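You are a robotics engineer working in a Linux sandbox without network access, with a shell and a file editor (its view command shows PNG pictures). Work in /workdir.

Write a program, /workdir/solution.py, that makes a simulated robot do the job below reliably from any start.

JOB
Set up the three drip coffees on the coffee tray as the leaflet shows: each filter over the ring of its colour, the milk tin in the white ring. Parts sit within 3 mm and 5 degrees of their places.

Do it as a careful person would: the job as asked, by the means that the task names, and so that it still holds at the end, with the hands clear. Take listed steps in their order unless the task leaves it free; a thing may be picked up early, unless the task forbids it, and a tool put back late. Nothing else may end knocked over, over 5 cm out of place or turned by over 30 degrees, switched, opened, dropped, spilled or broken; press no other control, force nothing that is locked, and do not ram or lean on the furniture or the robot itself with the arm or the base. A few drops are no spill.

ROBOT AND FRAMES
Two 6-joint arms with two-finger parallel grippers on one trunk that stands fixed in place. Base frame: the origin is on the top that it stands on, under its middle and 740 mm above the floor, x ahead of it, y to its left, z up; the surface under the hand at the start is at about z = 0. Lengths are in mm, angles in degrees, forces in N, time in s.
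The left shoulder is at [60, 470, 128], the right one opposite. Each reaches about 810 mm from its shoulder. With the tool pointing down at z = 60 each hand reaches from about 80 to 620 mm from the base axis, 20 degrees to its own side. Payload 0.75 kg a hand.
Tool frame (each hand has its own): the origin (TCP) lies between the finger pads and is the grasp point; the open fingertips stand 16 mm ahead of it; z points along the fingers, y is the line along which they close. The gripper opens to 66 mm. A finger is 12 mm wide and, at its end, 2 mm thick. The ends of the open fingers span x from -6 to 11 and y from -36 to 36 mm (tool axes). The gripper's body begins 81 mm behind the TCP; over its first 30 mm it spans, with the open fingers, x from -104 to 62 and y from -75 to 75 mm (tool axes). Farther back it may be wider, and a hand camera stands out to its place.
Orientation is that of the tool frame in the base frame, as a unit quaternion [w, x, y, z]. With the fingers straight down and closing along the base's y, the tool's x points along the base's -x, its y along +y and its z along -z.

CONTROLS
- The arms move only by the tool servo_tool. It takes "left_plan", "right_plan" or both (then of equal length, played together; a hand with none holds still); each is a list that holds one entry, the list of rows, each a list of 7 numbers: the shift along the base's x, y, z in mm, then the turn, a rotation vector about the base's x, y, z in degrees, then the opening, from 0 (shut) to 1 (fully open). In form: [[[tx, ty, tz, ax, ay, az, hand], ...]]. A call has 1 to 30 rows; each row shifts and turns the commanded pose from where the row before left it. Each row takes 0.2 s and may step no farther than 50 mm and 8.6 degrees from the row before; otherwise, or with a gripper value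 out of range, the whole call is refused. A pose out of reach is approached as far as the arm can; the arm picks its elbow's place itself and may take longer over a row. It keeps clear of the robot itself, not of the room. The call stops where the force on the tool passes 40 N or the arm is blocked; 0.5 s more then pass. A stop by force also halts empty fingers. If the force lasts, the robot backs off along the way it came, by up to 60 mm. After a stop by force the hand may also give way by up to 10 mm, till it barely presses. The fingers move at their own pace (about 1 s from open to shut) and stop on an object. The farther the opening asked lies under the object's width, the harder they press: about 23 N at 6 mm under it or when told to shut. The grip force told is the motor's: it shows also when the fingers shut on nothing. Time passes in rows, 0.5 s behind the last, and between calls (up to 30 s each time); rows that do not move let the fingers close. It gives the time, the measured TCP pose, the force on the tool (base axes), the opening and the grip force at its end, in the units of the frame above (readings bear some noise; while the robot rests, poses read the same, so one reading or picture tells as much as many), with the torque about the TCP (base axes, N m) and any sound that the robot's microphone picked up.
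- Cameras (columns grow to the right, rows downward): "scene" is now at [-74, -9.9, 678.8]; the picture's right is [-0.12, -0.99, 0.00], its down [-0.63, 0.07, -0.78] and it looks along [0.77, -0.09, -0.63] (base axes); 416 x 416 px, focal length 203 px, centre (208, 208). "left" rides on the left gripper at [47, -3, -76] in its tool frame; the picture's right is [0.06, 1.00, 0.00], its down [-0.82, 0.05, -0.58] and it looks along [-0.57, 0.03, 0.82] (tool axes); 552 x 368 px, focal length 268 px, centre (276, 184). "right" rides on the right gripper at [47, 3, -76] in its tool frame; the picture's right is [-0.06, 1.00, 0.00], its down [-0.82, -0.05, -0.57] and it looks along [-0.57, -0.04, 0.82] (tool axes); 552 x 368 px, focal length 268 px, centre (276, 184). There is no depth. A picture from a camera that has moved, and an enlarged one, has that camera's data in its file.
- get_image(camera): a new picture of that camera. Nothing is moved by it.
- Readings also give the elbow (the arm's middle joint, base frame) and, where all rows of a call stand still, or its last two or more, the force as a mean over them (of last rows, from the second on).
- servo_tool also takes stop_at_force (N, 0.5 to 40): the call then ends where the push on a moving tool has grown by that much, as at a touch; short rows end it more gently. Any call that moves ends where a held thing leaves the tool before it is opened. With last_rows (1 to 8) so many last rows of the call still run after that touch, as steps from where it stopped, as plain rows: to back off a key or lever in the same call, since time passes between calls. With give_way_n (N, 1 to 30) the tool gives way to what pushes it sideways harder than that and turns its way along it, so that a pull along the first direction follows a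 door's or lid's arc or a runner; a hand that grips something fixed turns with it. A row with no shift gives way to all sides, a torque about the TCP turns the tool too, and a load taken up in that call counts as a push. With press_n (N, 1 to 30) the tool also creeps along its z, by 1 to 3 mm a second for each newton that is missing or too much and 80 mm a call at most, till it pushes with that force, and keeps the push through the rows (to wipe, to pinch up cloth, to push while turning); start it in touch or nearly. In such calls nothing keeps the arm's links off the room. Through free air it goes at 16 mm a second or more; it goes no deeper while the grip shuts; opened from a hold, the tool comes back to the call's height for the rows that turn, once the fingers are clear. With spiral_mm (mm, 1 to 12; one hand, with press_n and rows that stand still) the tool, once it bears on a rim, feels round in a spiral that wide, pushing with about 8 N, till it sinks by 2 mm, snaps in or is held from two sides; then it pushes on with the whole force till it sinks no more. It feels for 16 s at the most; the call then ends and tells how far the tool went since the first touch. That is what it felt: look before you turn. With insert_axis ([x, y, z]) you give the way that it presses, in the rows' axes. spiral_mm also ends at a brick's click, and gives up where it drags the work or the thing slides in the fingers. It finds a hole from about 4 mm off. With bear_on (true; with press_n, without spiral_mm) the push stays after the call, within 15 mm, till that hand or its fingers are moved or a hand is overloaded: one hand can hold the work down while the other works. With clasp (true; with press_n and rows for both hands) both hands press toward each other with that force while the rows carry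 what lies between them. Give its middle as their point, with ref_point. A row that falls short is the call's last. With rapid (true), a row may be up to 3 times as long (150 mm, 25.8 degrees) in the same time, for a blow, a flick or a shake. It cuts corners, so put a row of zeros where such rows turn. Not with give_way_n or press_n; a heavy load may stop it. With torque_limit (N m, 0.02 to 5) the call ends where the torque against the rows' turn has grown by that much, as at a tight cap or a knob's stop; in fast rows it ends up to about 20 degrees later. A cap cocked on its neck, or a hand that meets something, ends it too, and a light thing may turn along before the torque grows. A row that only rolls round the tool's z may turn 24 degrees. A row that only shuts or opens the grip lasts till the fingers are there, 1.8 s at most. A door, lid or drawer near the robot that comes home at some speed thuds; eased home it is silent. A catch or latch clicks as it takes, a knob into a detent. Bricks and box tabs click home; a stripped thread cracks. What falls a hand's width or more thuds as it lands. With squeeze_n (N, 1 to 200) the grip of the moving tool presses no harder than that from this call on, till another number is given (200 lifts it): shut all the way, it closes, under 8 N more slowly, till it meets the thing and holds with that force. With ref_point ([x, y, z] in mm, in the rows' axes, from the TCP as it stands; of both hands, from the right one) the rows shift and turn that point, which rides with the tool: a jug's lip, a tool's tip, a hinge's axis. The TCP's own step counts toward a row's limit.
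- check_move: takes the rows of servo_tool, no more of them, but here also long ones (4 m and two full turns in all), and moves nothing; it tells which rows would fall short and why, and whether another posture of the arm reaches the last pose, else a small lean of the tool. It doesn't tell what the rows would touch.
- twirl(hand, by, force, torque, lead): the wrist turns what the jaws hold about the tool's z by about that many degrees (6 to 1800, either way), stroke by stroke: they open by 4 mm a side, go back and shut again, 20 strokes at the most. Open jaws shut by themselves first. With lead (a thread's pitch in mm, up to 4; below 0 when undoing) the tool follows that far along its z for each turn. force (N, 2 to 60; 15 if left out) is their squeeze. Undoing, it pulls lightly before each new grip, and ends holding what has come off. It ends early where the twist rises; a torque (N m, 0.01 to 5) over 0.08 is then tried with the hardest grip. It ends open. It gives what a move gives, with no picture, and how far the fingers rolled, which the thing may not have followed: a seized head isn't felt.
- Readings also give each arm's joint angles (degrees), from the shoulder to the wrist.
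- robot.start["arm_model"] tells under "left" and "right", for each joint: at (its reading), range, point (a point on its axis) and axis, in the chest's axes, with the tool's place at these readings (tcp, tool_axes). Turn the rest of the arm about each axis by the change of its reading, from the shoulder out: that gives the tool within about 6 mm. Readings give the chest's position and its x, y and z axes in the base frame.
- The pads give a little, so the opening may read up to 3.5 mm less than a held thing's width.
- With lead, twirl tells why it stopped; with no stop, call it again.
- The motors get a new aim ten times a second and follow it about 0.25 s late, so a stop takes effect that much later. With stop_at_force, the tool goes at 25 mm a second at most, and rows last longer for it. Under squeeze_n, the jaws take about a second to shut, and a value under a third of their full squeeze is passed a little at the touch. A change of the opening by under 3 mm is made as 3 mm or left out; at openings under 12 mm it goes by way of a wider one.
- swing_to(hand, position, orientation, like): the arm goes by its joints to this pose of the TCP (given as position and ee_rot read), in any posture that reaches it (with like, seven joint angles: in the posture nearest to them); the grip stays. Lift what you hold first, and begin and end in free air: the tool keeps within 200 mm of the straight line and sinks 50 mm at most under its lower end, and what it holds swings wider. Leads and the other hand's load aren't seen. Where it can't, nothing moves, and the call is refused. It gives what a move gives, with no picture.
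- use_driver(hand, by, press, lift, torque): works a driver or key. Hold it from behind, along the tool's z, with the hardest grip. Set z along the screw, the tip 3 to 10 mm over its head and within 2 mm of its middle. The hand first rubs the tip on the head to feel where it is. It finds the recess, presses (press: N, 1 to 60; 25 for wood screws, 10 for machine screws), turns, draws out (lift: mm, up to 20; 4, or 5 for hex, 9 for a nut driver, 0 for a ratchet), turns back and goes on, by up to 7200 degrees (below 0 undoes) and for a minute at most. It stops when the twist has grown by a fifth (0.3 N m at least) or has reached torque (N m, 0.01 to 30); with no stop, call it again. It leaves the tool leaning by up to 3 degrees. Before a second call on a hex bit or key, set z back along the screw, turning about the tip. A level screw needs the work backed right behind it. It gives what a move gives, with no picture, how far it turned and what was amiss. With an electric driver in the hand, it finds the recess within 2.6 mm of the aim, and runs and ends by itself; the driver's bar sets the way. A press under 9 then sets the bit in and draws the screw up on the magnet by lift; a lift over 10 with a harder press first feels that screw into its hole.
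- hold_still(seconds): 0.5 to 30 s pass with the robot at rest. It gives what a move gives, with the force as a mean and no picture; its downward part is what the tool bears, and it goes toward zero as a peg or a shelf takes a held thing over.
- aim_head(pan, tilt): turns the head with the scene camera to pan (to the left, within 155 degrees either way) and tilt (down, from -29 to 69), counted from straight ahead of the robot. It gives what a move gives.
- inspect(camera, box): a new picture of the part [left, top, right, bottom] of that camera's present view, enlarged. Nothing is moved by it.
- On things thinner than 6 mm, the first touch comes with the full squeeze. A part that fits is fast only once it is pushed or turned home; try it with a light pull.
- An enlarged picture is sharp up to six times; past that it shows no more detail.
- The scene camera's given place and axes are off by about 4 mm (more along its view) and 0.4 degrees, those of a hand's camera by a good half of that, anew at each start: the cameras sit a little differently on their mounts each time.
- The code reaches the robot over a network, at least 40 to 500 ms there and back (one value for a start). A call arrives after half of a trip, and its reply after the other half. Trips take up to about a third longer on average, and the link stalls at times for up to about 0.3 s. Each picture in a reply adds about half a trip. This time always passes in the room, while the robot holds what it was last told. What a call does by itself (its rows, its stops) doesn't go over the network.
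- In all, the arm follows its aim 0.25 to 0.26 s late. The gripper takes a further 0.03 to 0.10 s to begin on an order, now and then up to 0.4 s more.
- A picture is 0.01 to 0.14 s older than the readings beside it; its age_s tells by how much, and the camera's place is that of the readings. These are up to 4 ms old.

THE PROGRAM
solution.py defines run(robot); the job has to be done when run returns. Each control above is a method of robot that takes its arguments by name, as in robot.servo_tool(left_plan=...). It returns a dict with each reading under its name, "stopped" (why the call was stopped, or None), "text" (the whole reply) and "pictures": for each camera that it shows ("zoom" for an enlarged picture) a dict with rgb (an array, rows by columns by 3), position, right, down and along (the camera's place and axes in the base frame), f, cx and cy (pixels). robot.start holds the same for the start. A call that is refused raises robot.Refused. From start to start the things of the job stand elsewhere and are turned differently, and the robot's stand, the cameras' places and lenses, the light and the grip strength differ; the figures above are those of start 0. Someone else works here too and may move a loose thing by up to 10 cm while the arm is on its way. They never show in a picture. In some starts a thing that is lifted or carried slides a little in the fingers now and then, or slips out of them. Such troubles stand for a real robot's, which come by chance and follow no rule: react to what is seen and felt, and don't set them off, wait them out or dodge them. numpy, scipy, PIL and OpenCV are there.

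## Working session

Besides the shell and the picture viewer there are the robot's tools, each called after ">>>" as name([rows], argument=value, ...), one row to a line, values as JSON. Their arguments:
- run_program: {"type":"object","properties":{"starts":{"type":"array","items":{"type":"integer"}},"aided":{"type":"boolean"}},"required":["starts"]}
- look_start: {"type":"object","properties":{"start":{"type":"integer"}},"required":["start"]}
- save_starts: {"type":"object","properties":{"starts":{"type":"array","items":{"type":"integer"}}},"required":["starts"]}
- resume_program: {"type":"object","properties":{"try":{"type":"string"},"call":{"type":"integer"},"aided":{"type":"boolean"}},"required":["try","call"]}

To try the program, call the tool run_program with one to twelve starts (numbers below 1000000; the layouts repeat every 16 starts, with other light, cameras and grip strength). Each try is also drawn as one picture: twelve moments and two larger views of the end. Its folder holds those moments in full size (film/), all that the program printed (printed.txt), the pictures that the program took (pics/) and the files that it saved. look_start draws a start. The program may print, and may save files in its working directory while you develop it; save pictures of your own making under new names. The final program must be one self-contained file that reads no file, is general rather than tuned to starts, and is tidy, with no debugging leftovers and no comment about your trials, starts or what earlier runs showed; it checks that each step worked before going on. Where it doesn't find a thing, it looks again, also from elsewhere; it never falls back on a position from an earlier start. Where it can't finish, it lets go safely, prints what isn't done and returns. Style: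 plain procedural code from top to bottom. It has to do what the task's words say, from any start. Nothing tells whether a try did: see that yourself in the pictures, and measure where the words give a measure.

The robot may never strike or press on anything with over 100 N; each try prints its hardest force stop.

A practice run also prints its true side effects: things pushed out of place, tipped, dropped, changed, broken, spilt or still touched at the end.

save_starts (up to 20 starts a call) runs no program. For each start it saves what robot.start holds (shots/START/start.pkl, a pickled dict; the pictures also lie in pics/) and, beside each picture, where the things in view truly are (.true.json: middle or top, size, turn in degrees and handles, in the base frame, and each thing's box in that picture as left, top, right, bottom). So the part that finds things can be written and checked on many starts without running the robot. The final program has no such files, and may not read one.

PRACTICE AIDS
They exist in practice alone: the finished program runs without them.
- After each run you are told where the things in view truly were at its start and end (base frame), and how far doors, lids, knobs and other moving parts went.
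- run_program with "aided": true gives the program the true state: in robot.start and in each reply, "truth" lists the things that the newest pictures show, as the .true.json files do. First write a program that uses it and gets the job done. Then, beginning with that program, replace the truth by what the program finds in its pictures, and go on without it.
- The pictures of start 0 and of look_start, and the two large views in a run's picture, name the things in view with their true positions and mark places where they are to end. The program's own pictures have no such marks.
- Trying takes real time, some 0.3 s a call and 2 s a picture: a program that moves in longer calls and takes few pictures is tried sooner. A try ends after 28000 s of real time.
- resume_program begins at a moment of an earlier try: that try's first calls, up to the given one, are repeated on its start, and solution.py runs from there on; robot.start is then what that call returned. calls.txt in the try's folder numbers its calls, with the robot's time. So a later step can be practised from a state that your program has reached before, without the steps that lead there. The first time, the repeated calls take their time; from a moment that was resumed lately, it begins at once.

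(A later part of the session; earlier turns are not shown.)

View /workdir/viz/a.png

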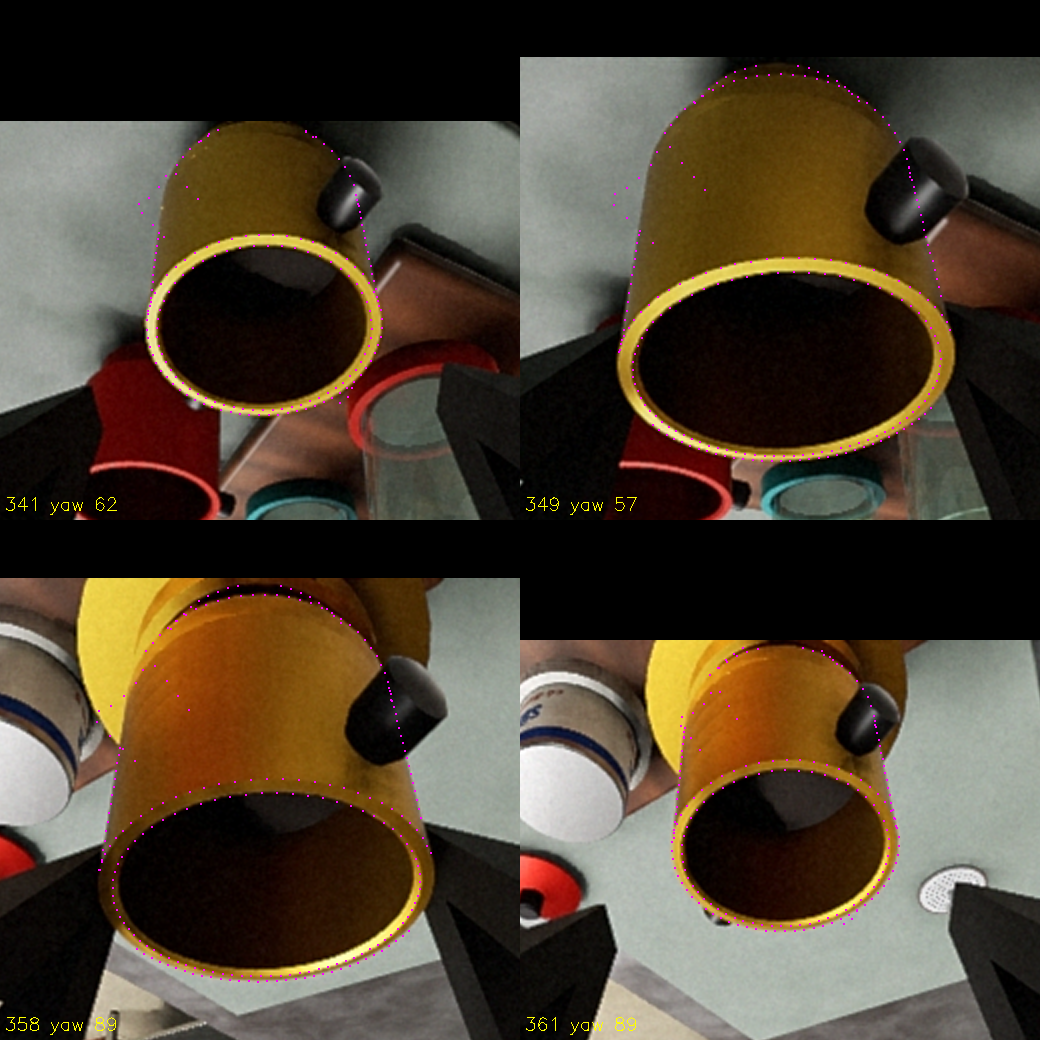

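```bash
cd /workdir; wc -l src/*; cat src/e_survey.py
```

```text
    19 src/a_head.py
   195 src/b_shapes.py
   246 src/c_vision.py
   128 src/d_arm.py
   401 src/e_survey.py
   621 src/f_plan.py
   229 src/g_motion.py
   265 src/h_look.py
   234 src/i_track.py
   255 src/j_job.py
  2593 total
# ---------------------------------------------------------------- finding things

COLOURS, COLOURED = ("teal", "gold", "red"), ("plate", "chamber", "lid")
HUES = {"red": 0, "gold": 45, "teal": 182}
# Circles (radius, height) on the faces that show a part's colour.
PAINTED = {"plate": [(34, 8), (14, 0)], "chamber": [(28.4, 52)], "lid": [(21, 12), (14, 0)],
           "ring": [(28.7, 12)], "disc": [(14, 3), (14, 0)], "tin": [(14, 52)], "glass": [(27, 45)]}
BLUE_PRINT, RED_PRINT = ([(25, z) for z in heights] for heights in (range(30, 37), range(16, 23)))
COUNT = {"tin": 1, "glass": 3, "plate": 3, "chamber": 3, "disc": 3, "lid": 3}
FOOT = 24.0
# How far from upright a dropped part may come to rest, propped up or fallen over, in degrees.
TIPPED = {"glass": (22, 87), "tin": (22, 90), "plate": (22, 44, 148, 170),
          "chamber": (22, 46, 71, 90), "disc": (22, 122), "lid": (22, 139)}
MAT_FROM, MAT_TO, MAT_TOP = np.array([-139.5, -399]), np.array([178.5, 399]), 8.0
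TRAY_HALF, TRAY_TOP, RING_OFFSET = 102.5, 22.0, 52.0
WORK_AREA = np.array([[270.0, -600], [720, 430]])
SCAN_STEP = 2.0
TABLE_AREA = np.array([[-120.0, -630], [700, 620]])


def stitched(whole, tiles):
    """Enlarged pictures of one view as one picture, each as bright as the whole view."""
    f = tiles[0]["f"]
    corner = np.min([[-tile["cx"], -tile["cy"]] for tile in tiles], 0)
    size = np.max([tile["rgb"].shape[1::-1] - np.array([tile["cx"], tile["cy"]])
                   for tile in tiles], 0) - corner
    size = tuple(int(side) for side in size)
    total, weights = 0, 1e-6
    for tile in tiles:
        height, width = tile["rgb"].shape[:2]
        scale = f / whole["f"]
        left, top = np.rint([whole["cx"] - tile["cx"] / scale, whole["cy"] - tile["cy"] / scale])
        crop = whole["rgb"][int(top):int(top + height / scale), int(left):int(left + width / scale)]
        levels = np.linspace(5, 95, 5)
        toned = np.interp(tile["rgb"], np.r_[0, np.percentile(tile["rgb"], levels), 256],
                          np.r_[0, np.percentile(crop, levels), 256]).astype(np.float32)
        rows, columns = np.arange(height), np.arange(width)
        feather = np.outer(np.minimum(rows, rows[::-1]) + 0.1,
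                           np.minimum(columns, columns[::-1]) + 0.1).astype(np.float32)
        shift = np.c_[np.eye(2), -np.array([tile["cx"], tile["cy"]]) - corner]
        weight = cv2.warpAffine(feather, shift, size)[..., None]
        total = total + weight * cv2.warpAffine(toned, shift, size, borderMode=cv2.BORDER_REPLICATE)
        weights = weights + weight
    return dict(tiles[0], rgb=np.uint8(np.minimum(total / weights + 0.5, 255)),
                cx=-corner[0], cy=-corner[1])


def head_tiles(robot, world, corners, side):
    """Enlarged pictures from the head that hold all the given points, each so many pixels wide."""
    pixels = project(world["head"], corners)
    low, high = pixels.min(0), pixels.max(0)
    counts = np.ceil((high - low) / (side - 2)).astype(int)
    stride = np.minimum(side - 2, (high - low - side).clip(0) / np.maximum(counts - 1, 1))
    last = np.array(world["head"]["rgb"].shape[1::-1]) - side
    tiles = []
    for cell in np.ndindex(*counts):
        first = (low + high - side) / 2 + stride * (np.array(cell) - (counts - 1) / 2)
        left, top = (int(v) for v in np.clip(first, 0, last))
        reply = robot.inspect(camera="scene", box=[left, top, left + side, top + side])
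        tiles.append(reply["pictures"]["zoom"])
    return tiles


def head_view(world, picture):
    return dict(view_of(picture), p=world["head"]["p"], R=world["head"]["R"])


def box_corners(low, high):
    return np.array(list(itertools.product(*zip(low, high))), float)


def tints_of(view, part, parts):
    """How strongly the part's painted face shows each of the colours."""
    tones = tones_on(view, part, parts, PAINTED[part["kind"]])
    if len(tones) < 3:
        return dict.fromkeys(HUES, 0)
    hue, saturation, _ = cv2.cvtColor(tones[None], cv2.COLOR_RGB2HSV)[0].T
    apart = {colour: (hue - middle + 180) % 360 - 180 for colour, middle in HUES.items()}
    return {colour: np.percentile(saturation * np.exp(-(apart[colour] / 30) ** 2), 60)
            for colour in HUES}


def read_label(view, tin, parts):
    """Turns a tin end for end if its label shows the red print over the blue."""
    bands = [tones_on(view, tin, parts, circles) for circles in (BLUE_PRINT, RED_PRINT)]
    if min(len(tones) for tones in bands) > 20:
        upper, lower = (np.mean(np.log((tones[:, 2] + 20) / (tones[:, 0] + 20))) for tones in bands)
        if upper < lower - 0.01:
            shift_body(tin, np.r_[0, 0, 0, np.pi * tin["R"][:, 0]], middle_of(tin))


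def paint_of(view, part, parts):
    """The part's colour, or None if it is grey or clear."""
    tints = tints_of(view, part, parts)
    colour = max(tints, key=tints.get)
    return colour if tints[colour] > 0.3 else None


def beyond_mat(mat, places):
    """For each place (x, y), the way to it from the nearest point of the mat."""
    local = (places - mat["p"][:2]) @ mat["R"][:2, :2]
    return (local - np.clip(local, MAT_FROM, MAT_TO)) @ mat["R"][:2, :2].T


def depth_in_mat(mat, place):
    """How far inside the mat's edge a place lies; less than zero outside."""
    local = (place[:2] - mat["p"][:2]) @ mat["R"][:2, :2]
    return min((local - MAT_FROM).min(), (MAT_TO - local).min())


def on_tray(world, places):
    """For each place (x, y), whether it is on the tray, and whether a foot there is on a ring."""
    local = np.abs((places - world["tray"]["p"][:2]) @ world["tray"]["R"][:2, :2])
    from_ring = np.linalg.norm(local - RING_OFFSET, axis=1)
    on = local.max(1) < TRAY_HALF
    return on, on & (from_ring > 4) & (from_ring < RADIUS["ring"] + FOOT)


def resting(world, places):
    """How an upright part rests at each place: on the tray, the mat, its edge or the table."""
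    beyond = beyond_mat(world["mat"], places)
    gap = np.linalg.norm(beyond, axis=1)
    tilt = np.where((gap > 0) & (gap < FOOT), np.arcsin(MAT_TOP / (FOOT + gap)), 0)
    on, on_ring = on_tray(world, places)
    height = np.where(on, TRAY_TOP + 8 * on_ring, np.where(gap > 0, FOOT * np.sin(tilt), MAT_TOP))
    hinge = unit(np.c_[-beyond[:, 1], beyond[:, 0], np.zeros(len(gap))])
    return np.c_[places, height], turn(hinge * tilt[:, None])


def lying_offset(kind, axes):
    """The place of a fallen part with these axes, from the point on the ground under its middle."""
    lowest = (np.array(SHAPES[kind]["solid"]) @ [-np.linalg.norm(axes[:2, 2]), axes[2, 2]]).min()
    return np.r_[-axes[:2, 2] * HEIGHT[kind] / 2, -lowest]


def lying(world, kind, tilt, heading, places):
    """How a fallen part lies with its middle at each place and its top toward the heading."""
    axes = about_z(heading) @ about_y(tilt)
    return resting(world, places)[0] + lying_offset(kind, axes), np.tile(axes, (len(places), 1, 1))


def anywhere(points):
    return np.full(len(points), 0.5)


def changed_at(world, points):
    """For each point, from 0 to 1, whether the head sees something new there."""
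    last = np.array(world["changed"].shape[::-1]) - 1
    column, row = np.rint(project(world["head"], points)).astype(int).clip(0, last).T
    return world["changed"][row, column]


def scan(view, kind, area, poses_at, parts, likely=anywhere):
    """How well a part's outline fits at the likely places of a grid over the area."""
    xs, ys = (np.arange(low, high, SCAN_STEP) for low, high in zip(*area))
    grid = np.stack(np.meshgrid(xs, ys, indexing="ij"), -1)
    chosen = np.max([likely(np.insert(grid.reshape(-1, 2), 2, height, 1))
                     for height in (25, max(25, HEIGHT[kind]))], 0).reshape(grid.shape[:2]) > 0.1
    scores = np.zeros(grid.shape[:2], np.float32)
    for i, j in itertools.product(range(0, len(xs), 35), range(0, len(ys), 35)):
        block = np.s_[i:i + 35, j:j + 35]
        if not chosen[block].any():
            continue
        positions, rotations = poses_at(grid[block][chosen[block]])
        sample = new_part(kind, None, positions.mean(0), rotations[len(rotations) // 2])
        points, tangents = outline(sample, view["p"], 2 * SCAN_STEP)
        seen = ~hidden_by_parts(points, view["p"], [sample] + parts)
        if seen.sum() < 10:
            continue
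        _, normals = pixels_and_normals(view, points[seen], tangents[seen])
        local = (points[seen] - sample["p"]) @ sample["R"]
        pixels = project(view, local @ rotations.transpose(0, 2, 1) + positions[:, None])
        scores[block][chosen[block]] = edge_score(view, pixels, normals, 1.5)
    return grid, scores


def guesses(view, world, kind, area, ways, parts, likely):
    """The part at the places where it fits best, each in the best of the ways that it may rest."""
    grids, scores = zip(*[scan(view, kind, area, way, parts, likely) for way in ways])
    choice, scores = np.argmax(scores, 0), np.max(scores, 0)
    cells = np.argwhere((scores == cv2.dilate(scores, np.ones((11, 11)))) & (scores > 0))
    cells = cells[np.argsort(-scores[tuple(cells.T)])[:40]]
    poses = [ways[choice[i, j]](grids[0][i, j][None]) for i, j in cells]
    found = [new_part(kind, None, position[0], rotation[0]) for position, rotation in poses]
    if "leaflet" in world:
        found = [part for part in found if (world["leaflet"] @ np.r_[middle_of(part), 1] >= 0).any()]
    return [part for part in found
            if not any(claims_same_place(view, part, other) for other in parts)][:14]


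def rests_level(world, part):
    """Whether the part is about upright, and away from the edges that it could lean on."""
    depth = depth_in_mat(world["mat"], part["p"])
    on_ring = on_tray(world, part["p"][None, :2])[1][0]
    off_tray = np.abs((part["p"] - world["tray"]["p"]) @ world["tray"]["R"])[:2].max() - TRAY_HALF
    return (tilt_of(part) < 4 * DEG and not on_ring and not -FOOT - 3 < depth < 4
            and not -4 < off_tray < RADIUS[part["kind"]])


def freedom(world, part):
    """The unknown for a part at rest: it keeps its height and stays level where it must."""
    if rests_level(world, part):
        return loose([part], [5, 5, 0.2], [0.1, 0.1, 3], part["p"])
    return loose([part], [5, 5, 1.5], [4, 4, 3], part["p"])


def tilts_and_shifts(part, shifts, degrees, tilts):
    """Twists on a grid: shifts along the base's axes, and tilts of the part's own axis."""
    axes = [(np.r_[way, 0, 0, 0] * step, count) for way, (step, count) in zip(np.eye(3), shifts)]
    axes += [(np.r_[0, 0, 0, hinge] * degrees * DEG, tilts) for hinge in part["R"].T[:2]]
    return twist_grid(*axes)


def borrowed(view, part, parts):
    """The share of a find's outline that runs along the outlines of the known parts."""
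    pixels, normals = pixels_and_normals(view, *visible_outline(view, part, parts))
    taken = np.zeros(len(pixels), bool)
    ray = unit(middle_of(part) - view["p"])
    for other in parts:
        if np.linalg.norm(np.cross(ray, middle_of(other) - view["p"])) < 110:
            theirs, across = pixels_and_normals(view, *visible_outline(view, other, parts))
            apart = pixels[:, None] - theirs
            taken |= ((np.linalg.norm(apart, axis=2) < 4) & (np.abs(np.sum(apart * across, 2)) < 1.5)
                      & (np.abs(normals @ across.T) > 0.92)).any(1)
    return taken @ even_weights(normals) if taken.any() else 0


def settle(view, world, part, parts):
    """Fits a part that was roughly found. Returns the share of its outline on edges of its own."""
    if not rests_level(world, part):
        points, tangents = visible_outline(view, part, parts)
        if len(points) > 10:
            pivot = points.mean(0)
            twists = tilts_and_shifts(part, [(1.5, 2)] * 2, 3, 4)
            shift_body(part, best_twist(view, points, tangents, twists, pivot)[0], pivot)
    share, count = fit([(view, part)], [freedom(world, part)], parts, (4, 3, 2, 1.5))[0]
    return (share - borrowed(view, part, parts)) * min(1, count / 40)


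def turn_handles(view, part, parts):
    """Turns a chamber about its axis till its black handles lie where the picture shows them."""
    part["handles"] = False
    angles = np.arange(0, 180, 2) * DEG
    knob = np.array([[side * out, across, HANDLE_HEIGHT + up] for side in (1, -1)
                     for out in (31, 35, 39) for across, up in ((0, 5), (4, 2), (-4, 2), (0, -2))])
    points = np.vstack([knob @ (part["R"] @ about_z(angle)).T + part["p"] for angle in angles])
    pixels = project(view, points)
    seen = (inside(view, pixels, 1) & ~hidden_by_parts(points, view["p"], [part] + parts)
            & ~hidden_by_robot(view, points))
    if seen.mean() < 0.3:
        return
    column, row = np.rint(pixels[seen]).astype(int).T
    tones = view["tones"][row, column]
    light = np.percentile(tones.max(1), 70)
    black = np.exp(-(np.ptp(tones, axis=1) / (0.12 * light)) ** 2 - (tones.max(1) / (0.6 * light)) ** 2)
    votes = np.zeros(len(points))
    votes[seen] = black - 0.15
    votes = votes.reshape(len(angles), -1).sum(1)
    votes = sum(np.roll(votes, shift) for shift in range(-3, 4))
    part["R"], part["handles"] = part["R"] @ about_z(angles[votes.argmax()]), True


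def reaches_into(part, other):
    """Whether a part goes well into the body of a glass, a tin or a chamber."""
    x, y, z = ((skin_in_place(part) - other["p"]) @ other["R"]).T
    within = (np.hypot(x, y) < FOOT - 4) & (z > 5) & (z < HEIGHT[other["kind"]] - 5)
    return HEIGHT[other["kind"]] > 40 and within.sum() > 2


def claims_same_place(view, part, other):
    """Whether two finds overlap in the room, or show as one thing in the picture."""
    apart = np.linalg.norm((middle_of(part) - middle_of(other))[:2])
    if max(tilt_of(part), tilt_of(other)) > 20 * DEG:
        return apart < 28 or apart < 80 and (reaches_into(part, other) or reaches_into(other, part))
    tops = [each["p"] + each["R"][:, 2] * SHAPES[each["kind"]]["rims"][0][1] for each in (part, other)]
    rays = unit(np.array(tops) - view["p"])
    return apart < 40 or np.linalg.norm(rays[0] - rays[1]) * np.linalg.norm(tops[0] - view["p"]) < 14


def standing(world, but=None):
    return [part for part in world["parts"] + list(world["rings"].values()) if part is not but]


def missing_parts(world):
    """The parts whose places aren't known, each as (kind, colour)."""
    wanted = [(kind, colour) for kind, count in COUNT.items()
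              for colour in (COLOURS if kind in COLOURED else [None] * count)]
    for part in world["parts"]:
        wanted.remove((part["kind"], part["colour"]))
    return wanted


def rate_find(view, world, part, parts, likely):
    """Fits a find, and gives it its colour and its "share", which tells how far to trust it."""
    part["share"] = settle(view, world, part, parts)
    part["share"] += 0.3 * (likely(skin_in_place(part)).mean() - 0.5)
    part["share"] -= 0.15 * sum(np.linalg.norm(middle_of(part) - middle_of(other)) < 15
                                for other in world["lost"] if other["kind"] == part["kind"])
    part["colour"] = paint_of(view, part, parts)
    if (part["kind"], part["colour"]) == ("glass", "teal") or (
            part["kind"] not in COLOURED and part["colour"] and is_fallen(part)):
        part["colour"], part["share"] = None, 0.8 * part["share"]


def find_parts(view, world, area, likely=anywhere, tipped_too=False, least=0.42):
    """Looks for the missing parts in an area. Adds those that fit to the world, and returns them."""
    wanted, known, found, candidates = missing_parts(world), standing(world), [], []
    for kind in sorted({kind for kind, _ in wanted}):
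        candidates += guesses(view, world, kind, area, [partial(resting, world)], known, likely)
        for tilt in TIPPED[kind] * tipped_too:
            for headings in np.arange(0, 360, 10 if 45 < tilt < 145 else 30).reshape(-1, 12):
                ways = [partial(lying, world, kind, tilt * DEG, angle * DEG) for angle in headings]
                candidates += guesses(view, world, kind, area, ways, known, likely)[:8]
    stale = candidates
    while wanted and candidates:
        for part in stale:
            rate_find(view, world, part, known + found, likely)
        fitting = [part for part in candidates if (part["kind"], part["colour"]) in wanted]
        best = max(fitting, key=lambda part: part["share"], default=None)
        if best is None or best["share"] < least:
            break
        found.append(best)
        wanted.remove((best["kind"], best["colour"]))
        candidates = [part for part in candidates if not claims_same_place(view, part, best)
                      and any(part["kind"] == kind for kind, _ in wanted)]
        stale = [part for part in candidates if np.linalg.norm(part["p"] - best["p"]) < 130]
    world["parts"] += found
    for part in found:
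        if part["kind"] == "chamber":
            turn_handles(view, part, standing(world, part))
        if part["kind"] == "tin" and is_fallen(part):
            read_label(view, part, standing(world, part))
    return found


def level_at(height):
    return lambda places: (np.c_[places, np.full(len(places), height)],
                           np.tile(np.eye(3), (len(places), 1, 1)))


def find_rings(view, parts):
    """The tray's four rings by colour, and the tray's middle and axes; None if unclear."""
    grid, scores = scan(view, "ring", [[330, -330], [660, 280]], level_at(TRAY_TOP), parts)
    corners = box_corners([-RING_OFFSET] * 2, [RING_OFFSET] * 2)
    best = (-np.inf,)
    for yaw in np.arange(-45, 45, 1.5) * DEG:
        offsets = corners @ about_z(yaw)[:2, :2].T / SCAN_STEP
        total = sum(cv2.warpAffine(scores, np.c_[np.eye(2), -offset[::-1]], scores.shape[::-1])
                    for offset in offsets)
        best = max(best, (total.max(), yaw, total.argmax()))
    tray = new_part("tray", None, [*grid.reshape(-1, 2)[best[2]], TRAY_TOP], about_z(best[1]))
    rings = [new_part("ring", None, tray["p"] + tray["R"][:, :2] @ corner) for corner in corners]
    body = loose(rings + [tray], [5, 5, 0.1], [0.05, 0.05, 3], tray["p"])
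    support = fit([(view, ring) for ring in rings], [body], parts, (5, 4, 3, 2))
    if np.mean([share for share, _ in support]) < 0.35:
        return None
    tints = [tints_of(view, ring, parts) for ring in rings]
    colours = max(itertools.permutations(COLOURS + ("white",)),
                  key=lambda order: sum(tint.get(colour, 0) for tint, colour in zip(tints, order)))
    for ring, colour in zip(rings, colours):
        ring["colour"] = colour
    return dict(zip(colours, rings)), tray


def find_mat(view, tray):
    """The mat, which lies under the tray."""
    mat = new_part("mat", None, [*tray["p"][:2], MAT_TOP], tray["R"])
    corners = np.c_[box_corners(MAT_FROM, MAT_TO), np.zeros(4)]
    mat["lines"] = corners[[[0, 1], [1, 3], [3, 2], [2, 0]]]
    steps = np.diag([1, 1, 0, 0, 0, 0.25 * DEG])
    twists = twist_grid((steps[0], 8), (steps[1], 8), (steps[5], 8))
    twist, _ = best_twist(view, *visible_outline(view, mat, []), twists, mat["p"], 1.5)
    shift_body(mat, twist, mat["p"])
    return mat


def find_leaflet(whole):
    """The leaflet's stand as a block, found by the outline of its foot."""
    foot = new_part("stand", None, [200, -30, 0])
    corners = np.c_[box_corners([-95, -210], [95, 210]), np.zeros(4)]
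    foot["lines"] = corners[[[0, 1], [1, 3], [3, 2], [2, 0]]]
    steps = np.diag([3, 3, 0, 0, 0, 1.5 * DEG])
    twists = twist_grid((steps[0], 12), (steps[1], 55), (steps[5], 8))
    twist, _ = best_twist(whole, *visible_outline(whole, foot, []), twists, foot["p"])
    shift_body(foot, twist, foot["p"])
    wedge = slab((0, -100, 99, -215, 215), (272, -75, -45, -215, 215))
    return placed_planes(planes_of(wedge), foot["p"], foot["R"])


def refine_head(view, world, with_mat):
    """Corrects the head camera's height and tilt, by the things that lie level."""
    fixed = list(world["rings"].values()) + [world["mat"]] * with_mat
    unknowns = [loose([view], [0.1, 0.1, 6], [0.5, 0.5, 0.01], world["tray"]["p"]),
                loose(list(world["rings"].values()) + [world["tray"]], [5, 5, 0.05],
                      [0.02, 0.02, 2], world["tray"]["p"]),
                loose([world["mat"]], [5, 5, 0.05], [0.02, 0.02, 2], world["mat"]["p"])]
    unknowns += [freedom(world, part) for part in world["parts"]]
    fit([(view, part) for part in fixed + world["parts"]], unknowns, world["parts"],
        (5, 4, 3, 2, 2, 1.5, 1.5))
    world["head"].update(p=view["p"], R=view["R"])
```

```bash
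cd /workdir; cat src/h_look.py
```

```text
# ---------------------------------------------------------------- looking with a hand

HAND_REACHES = (7, 5, 3, 2, 1.5, 1.5)


def find_mount(arm, picture):
    """Where the hand's camera truly sits on the tool, by how it sees the open fingers."""
    view = view_of(picture)
    view["p"], view["R"] = hold_of(arm["read"], view)
    fingers = dict(new_part("fingers", None, [0, 0, 0]), lines=FINGER_LINES)
    steps = np.c_[view["R"].T * [[0.6], [0.6], [1.5]], np.zeros((3, 3))]
    twist, _ = best_twist(view, *visible_outline(view, fingers, []),
                          twist_grid((steps[0], 12), (steps[1], 12), (steps[2], 6)), np.zeros(3), 1.2)
    shift_body(view, -twist, np.zeros(3))
    share, _ = fit([(view, fingers)], [loose([view], 3, 0.3, [0, 0, 10])], [], (3, 2, 1.5))[0]
    return share, (view["p"], view["R"])


def carried(pose, hold):
    """The place and axes of something that rides with the tool."""
    return {"p": pose[0] + pose[1] @ hold[0], "R": pose[1] @ hold[1]}


def hand_view(arm, picture):
    view = dict(view_of(picture), **carried(pose_of(arm), arm["mount"]))
    position, axes = arm["mount"]
    view["blocks"] = gripper_blocks((-position @ axes, axes.T), arm["width"], 1.5, False)
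    return view


def fade_nearby_error(arm):
    """Lets go of the error that held only where the hand last looked from."""
    position = pose_of(arm)[0]
    kept = 0.95 * np.exp(-np.linalg.norm(position - arm["looked_from"]) / 150)
    arm["looked_from"] = position
    arm["errors"][NEARBY] *= kept
    arm["spread"][NEARBY] *= kept
    arm["spread"][:, NEARBY] *= kept
    arm["spread"][NEARBY, NEARBY] += (1 - kept ** 2) * np.diag(ERROR_SIZES[NEARBY] ** 2)


def error_slopes(arm):
    """How the tool's true pose changes with each of the arm's errors."""
    pose = pose_of(arm)
    return np.array([twist_between(pose, true_pose(arm["hand"], arm["q"], arm["errors"] + step))
                     / step.sum() for step in np.diag(0.01 * ERROR_SIZES)]).T


def overall_share(support):
    return sum(share * count for share, count in support) / (sum(count for _, count in support) + 20)


def unsure_ways(view, points, spread, pivot):
    """The hand's spread as six twists, and by how many pixels each moves the points, largest first."""
    sample = points[::len(points) // 60 + 1]
    slopes = np.array([(project(view, pivot + (sample - pivot) @ turn(step[3:]).T + step[:3])
                        - project(view, sample)).ravel() / 1e-4 for step in 1e-4 * np.eye(6)]).T
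    root = np.linalg.cholesky(spread)
    _, sizes, ways = np.linalg.svd(slopes @ root / np.sqrt(len(sample)), full_matrices=False)
    return ways @ root.T, sizes


def fitted_twist(view, parts, spread, pivot, twist):
    """Fits the hand from that twist on. Returns the share of the outlines found, and the twist."""
    guess = dict(view)
    shift_body(guess, twist, pivot)
    hand = {"bodies": [guess], "pivot": pivot, "prior": np.linalg.inv(spread), "twist": twist}
    support = fit([(guess, part) for part in parts], [hand], parts, HAND_REACHES)
    return overall_share(support), hand["twist"]


def rough_twist(view, parts, riders, spread, pivot):
    """The twist of the hand, within its spread, that lays the known things on the edges.

    While the hand is very unsure, a fit can settle on a wrong pose; so it is begun anew
    from all around for as long as that makes it better.
    """
    outlines = [visible_outline(view, part, parts + riders) for part in parts]
    points, tangents = (np.vstack(each) for each in zip(*outlines))
    if len(points) < 30:
        return np.zeros(6)
    ways, sizes = unsure_ways(view, points, spread, pivot)
    axes = [(way * 3 / count, count) for way, size, most in zip(ways, sizes, (22, 22, 5, 3))
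            if (count := min(most, int(1.5 * size)))]
    if not axes:
        return np.zeros(6)
    twist = -best_twist(view, points, tangents, twist_grid(*axes), pivot, 1.5)[0]
    hops = [side * way * min(2, 5 / size) for way, size in zip(ways[2:], sizes[2:]) if size > 1
            for side in (1, -1)]
    share = 0
    while hops:
        results = [fitted_twist(view, parts, spread, pivot, twist + hop) for hop in [0] + hops]
        better, onward = max(results, key=lambda result: result[0])
        if better < share + 0.02:
            break
        share, twist = better, onward
    return twist


def in_sight(view, parts, farthest):
    middles = np.array([middle_of(part) for part in parts])
    depths = (middles - view["p"]) @ view["R"][:, 2]
    seen = inside(view, project(view, middles), -80) & (depths > 20) & (depths < farthest)
    return [part for part, shows in zip(parts, seen) if shows]


def between_pads(part, pose):
    """The unknown for a held part: it can shift and swing along the pads, but hardly across."""
    unknown = loose([part], [3, 0.6, 3], [1.5, 4, 1.5], pose[0] + 10 * pose[1][:, 2])
    frame = np.kron(np.eye(2), pose[1])
    unknown["prior"] = frame @ unknown["prior"] @ frame.T
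    return unknown


def follow_handles(view, part, others):
    """Turns a chamber about its axis, by up to 25 degrees, till its handles lie on their edges."""
    for degrees, count in ((1.5, 16), (0.4, 6)):
        points, tangents = visible_outline(view, part, others, 1.0)
        own = np.linalg.norm(((points - part["p"]) @ part["R"])[:, :2], axis=1) > 30
        if own.sum() < 15:
            return
        twists = twist_grid((np.r_[0, 0, 0, degrees * DEG * part["R"][:, 2]], count))
        twist, score = best_twist(view, points[own], tangents[own], twists, part["p"], 1.2)
        if score < 0.2:
            return
        shift_body(part, twist, part["p"])


def find_held(view, part, pose, others):
    """Fits the held part; if it isn't where it was, searches along the pads. Returns its share."""
    share, _ = fit([(view, part)], [between_pads(part, pose)], others)[0]
    pivot, (x, y, z) = pose[0] + 10 * pose[1][:, 2], pose[1].T
    twists = twist_grid((np.r_[x, 0, 0, 0], 10), (np.r_[z, 0, 0, 0], 12),
                        (np.r_[0, 0, 0, 2 * DEG * y], 10))
    before = dict(part)
    for swung, enough in ((0, 0.7), (35, 0.5), (-35, 0.5)):
        if share >= enough:
            break
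        guess = dict(before)
        shift_body(guess, np.r_[0, 0, 0, swung * DEG * y], pivot)
        points, tangents = visible_outline(view, guess, others)
        if len(points) > 10:
            shift_body(guess, best_twist(view, points, tangents, twists, pivot, 2.0)[0], pivot)
        better, count = fit([(view, guess)], [between_pads(guess, pose)], others)[0]
        if better > share + 0.1 and count > 30:
            part.update(p=guess["p"], R=guess["R"])
            share = better
    if part["kind"] == "chamber":
        follow_handles(view, part, others)
    return share


def find_again(view, part, others):
    """Searches a finger's width around a part's place, also for it tipped. Returns its share."""
    guess = dict(part)
    pixel = np.linalg.norm(middle_of(part) - view["p"]) / view["f"]
    for shift, degrees in ((3.0, 5.0), (1.0, 2.0)):
        points, tangents = visible_outline(view, guess, others)
        if len(points) < 20:
            return 0
        pivot = points.mean(0)
        twists = tilts_and_shifts(guess, [(shift, 4), (shift, 4), (shift, 3)], degrees, 3)
        blur = max(1.0, round(0.6 * shift / pixel))
        shift_body(guess, best_twist(view, points, tangents, twists, pivot, blur)[0], pivot)
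    share, _ = fit([(view, guess)], [loose([guess], 3, 3, pivot)], others, (3, 2, 1.5, 1.5))[0]
    if share > max(0.5, part.get("share", 0) + 0.1):
        part.update(p=guess["p"], R=guess["R"], share=share)
    return part.get("share", 0)


def look(robot, world, arm, watched=None, shift=1.0, degrees=0.2):
    """Takes a picture with the hand and learns from it where the hand truly is.

    The held part and the watched one are fitted too, the latter as far as the shift and
    the degrees allow. Both get "share", the share of their outline that was found, and
    the view that is returned gets that share for all that stands in sight. What should
    show but doesn't is marked as doubted.
    """
    fade_nearby_error(arm)
    picture = robot.get_image(camera=arm["hand"])["pictures"][arm["hand"]]
    view, pose, held = hand_view(arm, picture), pose_of(arm), arm["held"]
    riders = [view]
    if held:
        held.update(carried(pose, arm["hold"]))
        held["share"] = find_held(view, held, pose, standing(world, held))
        arm["hold"] = hold_of(pose, held)
        riders.append(held)
    if watched:
        watched["share"] = 0
    parts = in_sight(view, standing(world, held), 650)
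    if not parts:
        return dict(view, share=0)
    marks = [dict(part) for part in parts]
    slopes = error_slopes(arm)
    spread = slopes @ arm["spread"] @ slopes.T
    hand = {"bodies": riders, "pivot": pose[0], "prior": np.linalg.inv(spread)}
    sightings = [(view, mark) for mark in marks]
    hand["twist"] = rough_twist(view, marks, riders[1:], spread, pose[0])
    for body in riders:
        shift_body(body, hand["twist"], pose[0])
    unknowns = [loose([mark], shift, degrees, mark["p"]) if part is watched
                else loose([mark], [0.5, 0.5, 0.3], 0.2, mark["p"]) for part, mark in zip(parts, marks)]
    support = fit(sightings, [hand] + unknowns, marks + riders[1:], HAND_REACHES)
    found = overall_share(support)
    if found > 0.3:
        gain = arm["spread"] @ slopes.T @ hand["prior"]
        arm["errors"] += gain @ hand["twist"]
        arm["spread"] -= gain @ (spread - hand["spread"]) @ gain.T
        for part, mark, (share, count) in zip(parts, marks, support):
            if part is watched:
                part["share"] = share
                if share > 0.35:
                    part.update(p=mark["p"], R=mark["R"])
            elif share < 0.2 and count > 45:
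                part["doubted"] = True
    if held:
        held.update(carried(pose_of(arm), arm["hold"]))
    return dict(view, share=found, **carried(pose_of(arm), arm["mount"]))


def check_place(robot, world, arm, part, shift, degrees):
    """Looks at a part at rest and corrects its place. Returns the view if it was found."""
    view = look(robot, world, arm, part, shift, degrees)
    if part["share"] < (0.4 if is_in_chamber(part) else 0.6):
        find_again(view, part, standing(world, part))
    if part["kind"] == "chamber" and part["share"] > 0.4:
        if not part.get("handles"):
            turn_handles(view, part, standing(world, part))
        follow_handles(view, part, standing(world, part))
    if part["kind"] == "tin" and part["share"] > 0.4 and is_fallen(part):
        read_label(view, part, standing(world, part))
    part["share"] += tint_credit(view, part)
    return view if part["share"] > 0.4 else None


def overlooking(hand, place, distance, height, swerve=0):
    """A pose from which the hand's camera has the place in sight, so far out from the shoulder."""
    heading = heading_of(hand, place)
    position = SHOULDER[hand] * [1, 1, 0] + about_z(heading) @ [distance, 0, height]
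    axes = pointing(heading + swerve * DEG, max(0, distance - 400) / 4 * DEG)
    return leaned(hand, (position, axes), 20)


def get_bearings(robot, world, arm):
    """Finds the camera's mount, then the arm's errors from two high views of the tray.

    Returns whether the hand made out the things on the table.
    """
    hand, tray = arm["hand"], world["tray"]["p"]
    own_side = tray + 0.45 * (SHOULDER[hand] - tray) * [0, 1, 0]
    best, good = -1, 0
    for place, distance, height, swerve in ((own_side, 400, 210, 0), (tray, 480, 215, 8),
                                            (tray, 440, 240, -8), (own_side, 450, 180, 0)):
        if not travel(robot, world, arm, overlooking(hand, place, distance, height, swerve)):
            continue
        if best < 0.8:
            share, mount = find_mount(arm, robot.get_image(camera=hand)["pictures"][hand])
            if share > best:
                best, arm["mount"] = share, mount
        good += look(robot, world, arm)["share"] > 0.3
        if good == 2:
            break
    return good > 0
```

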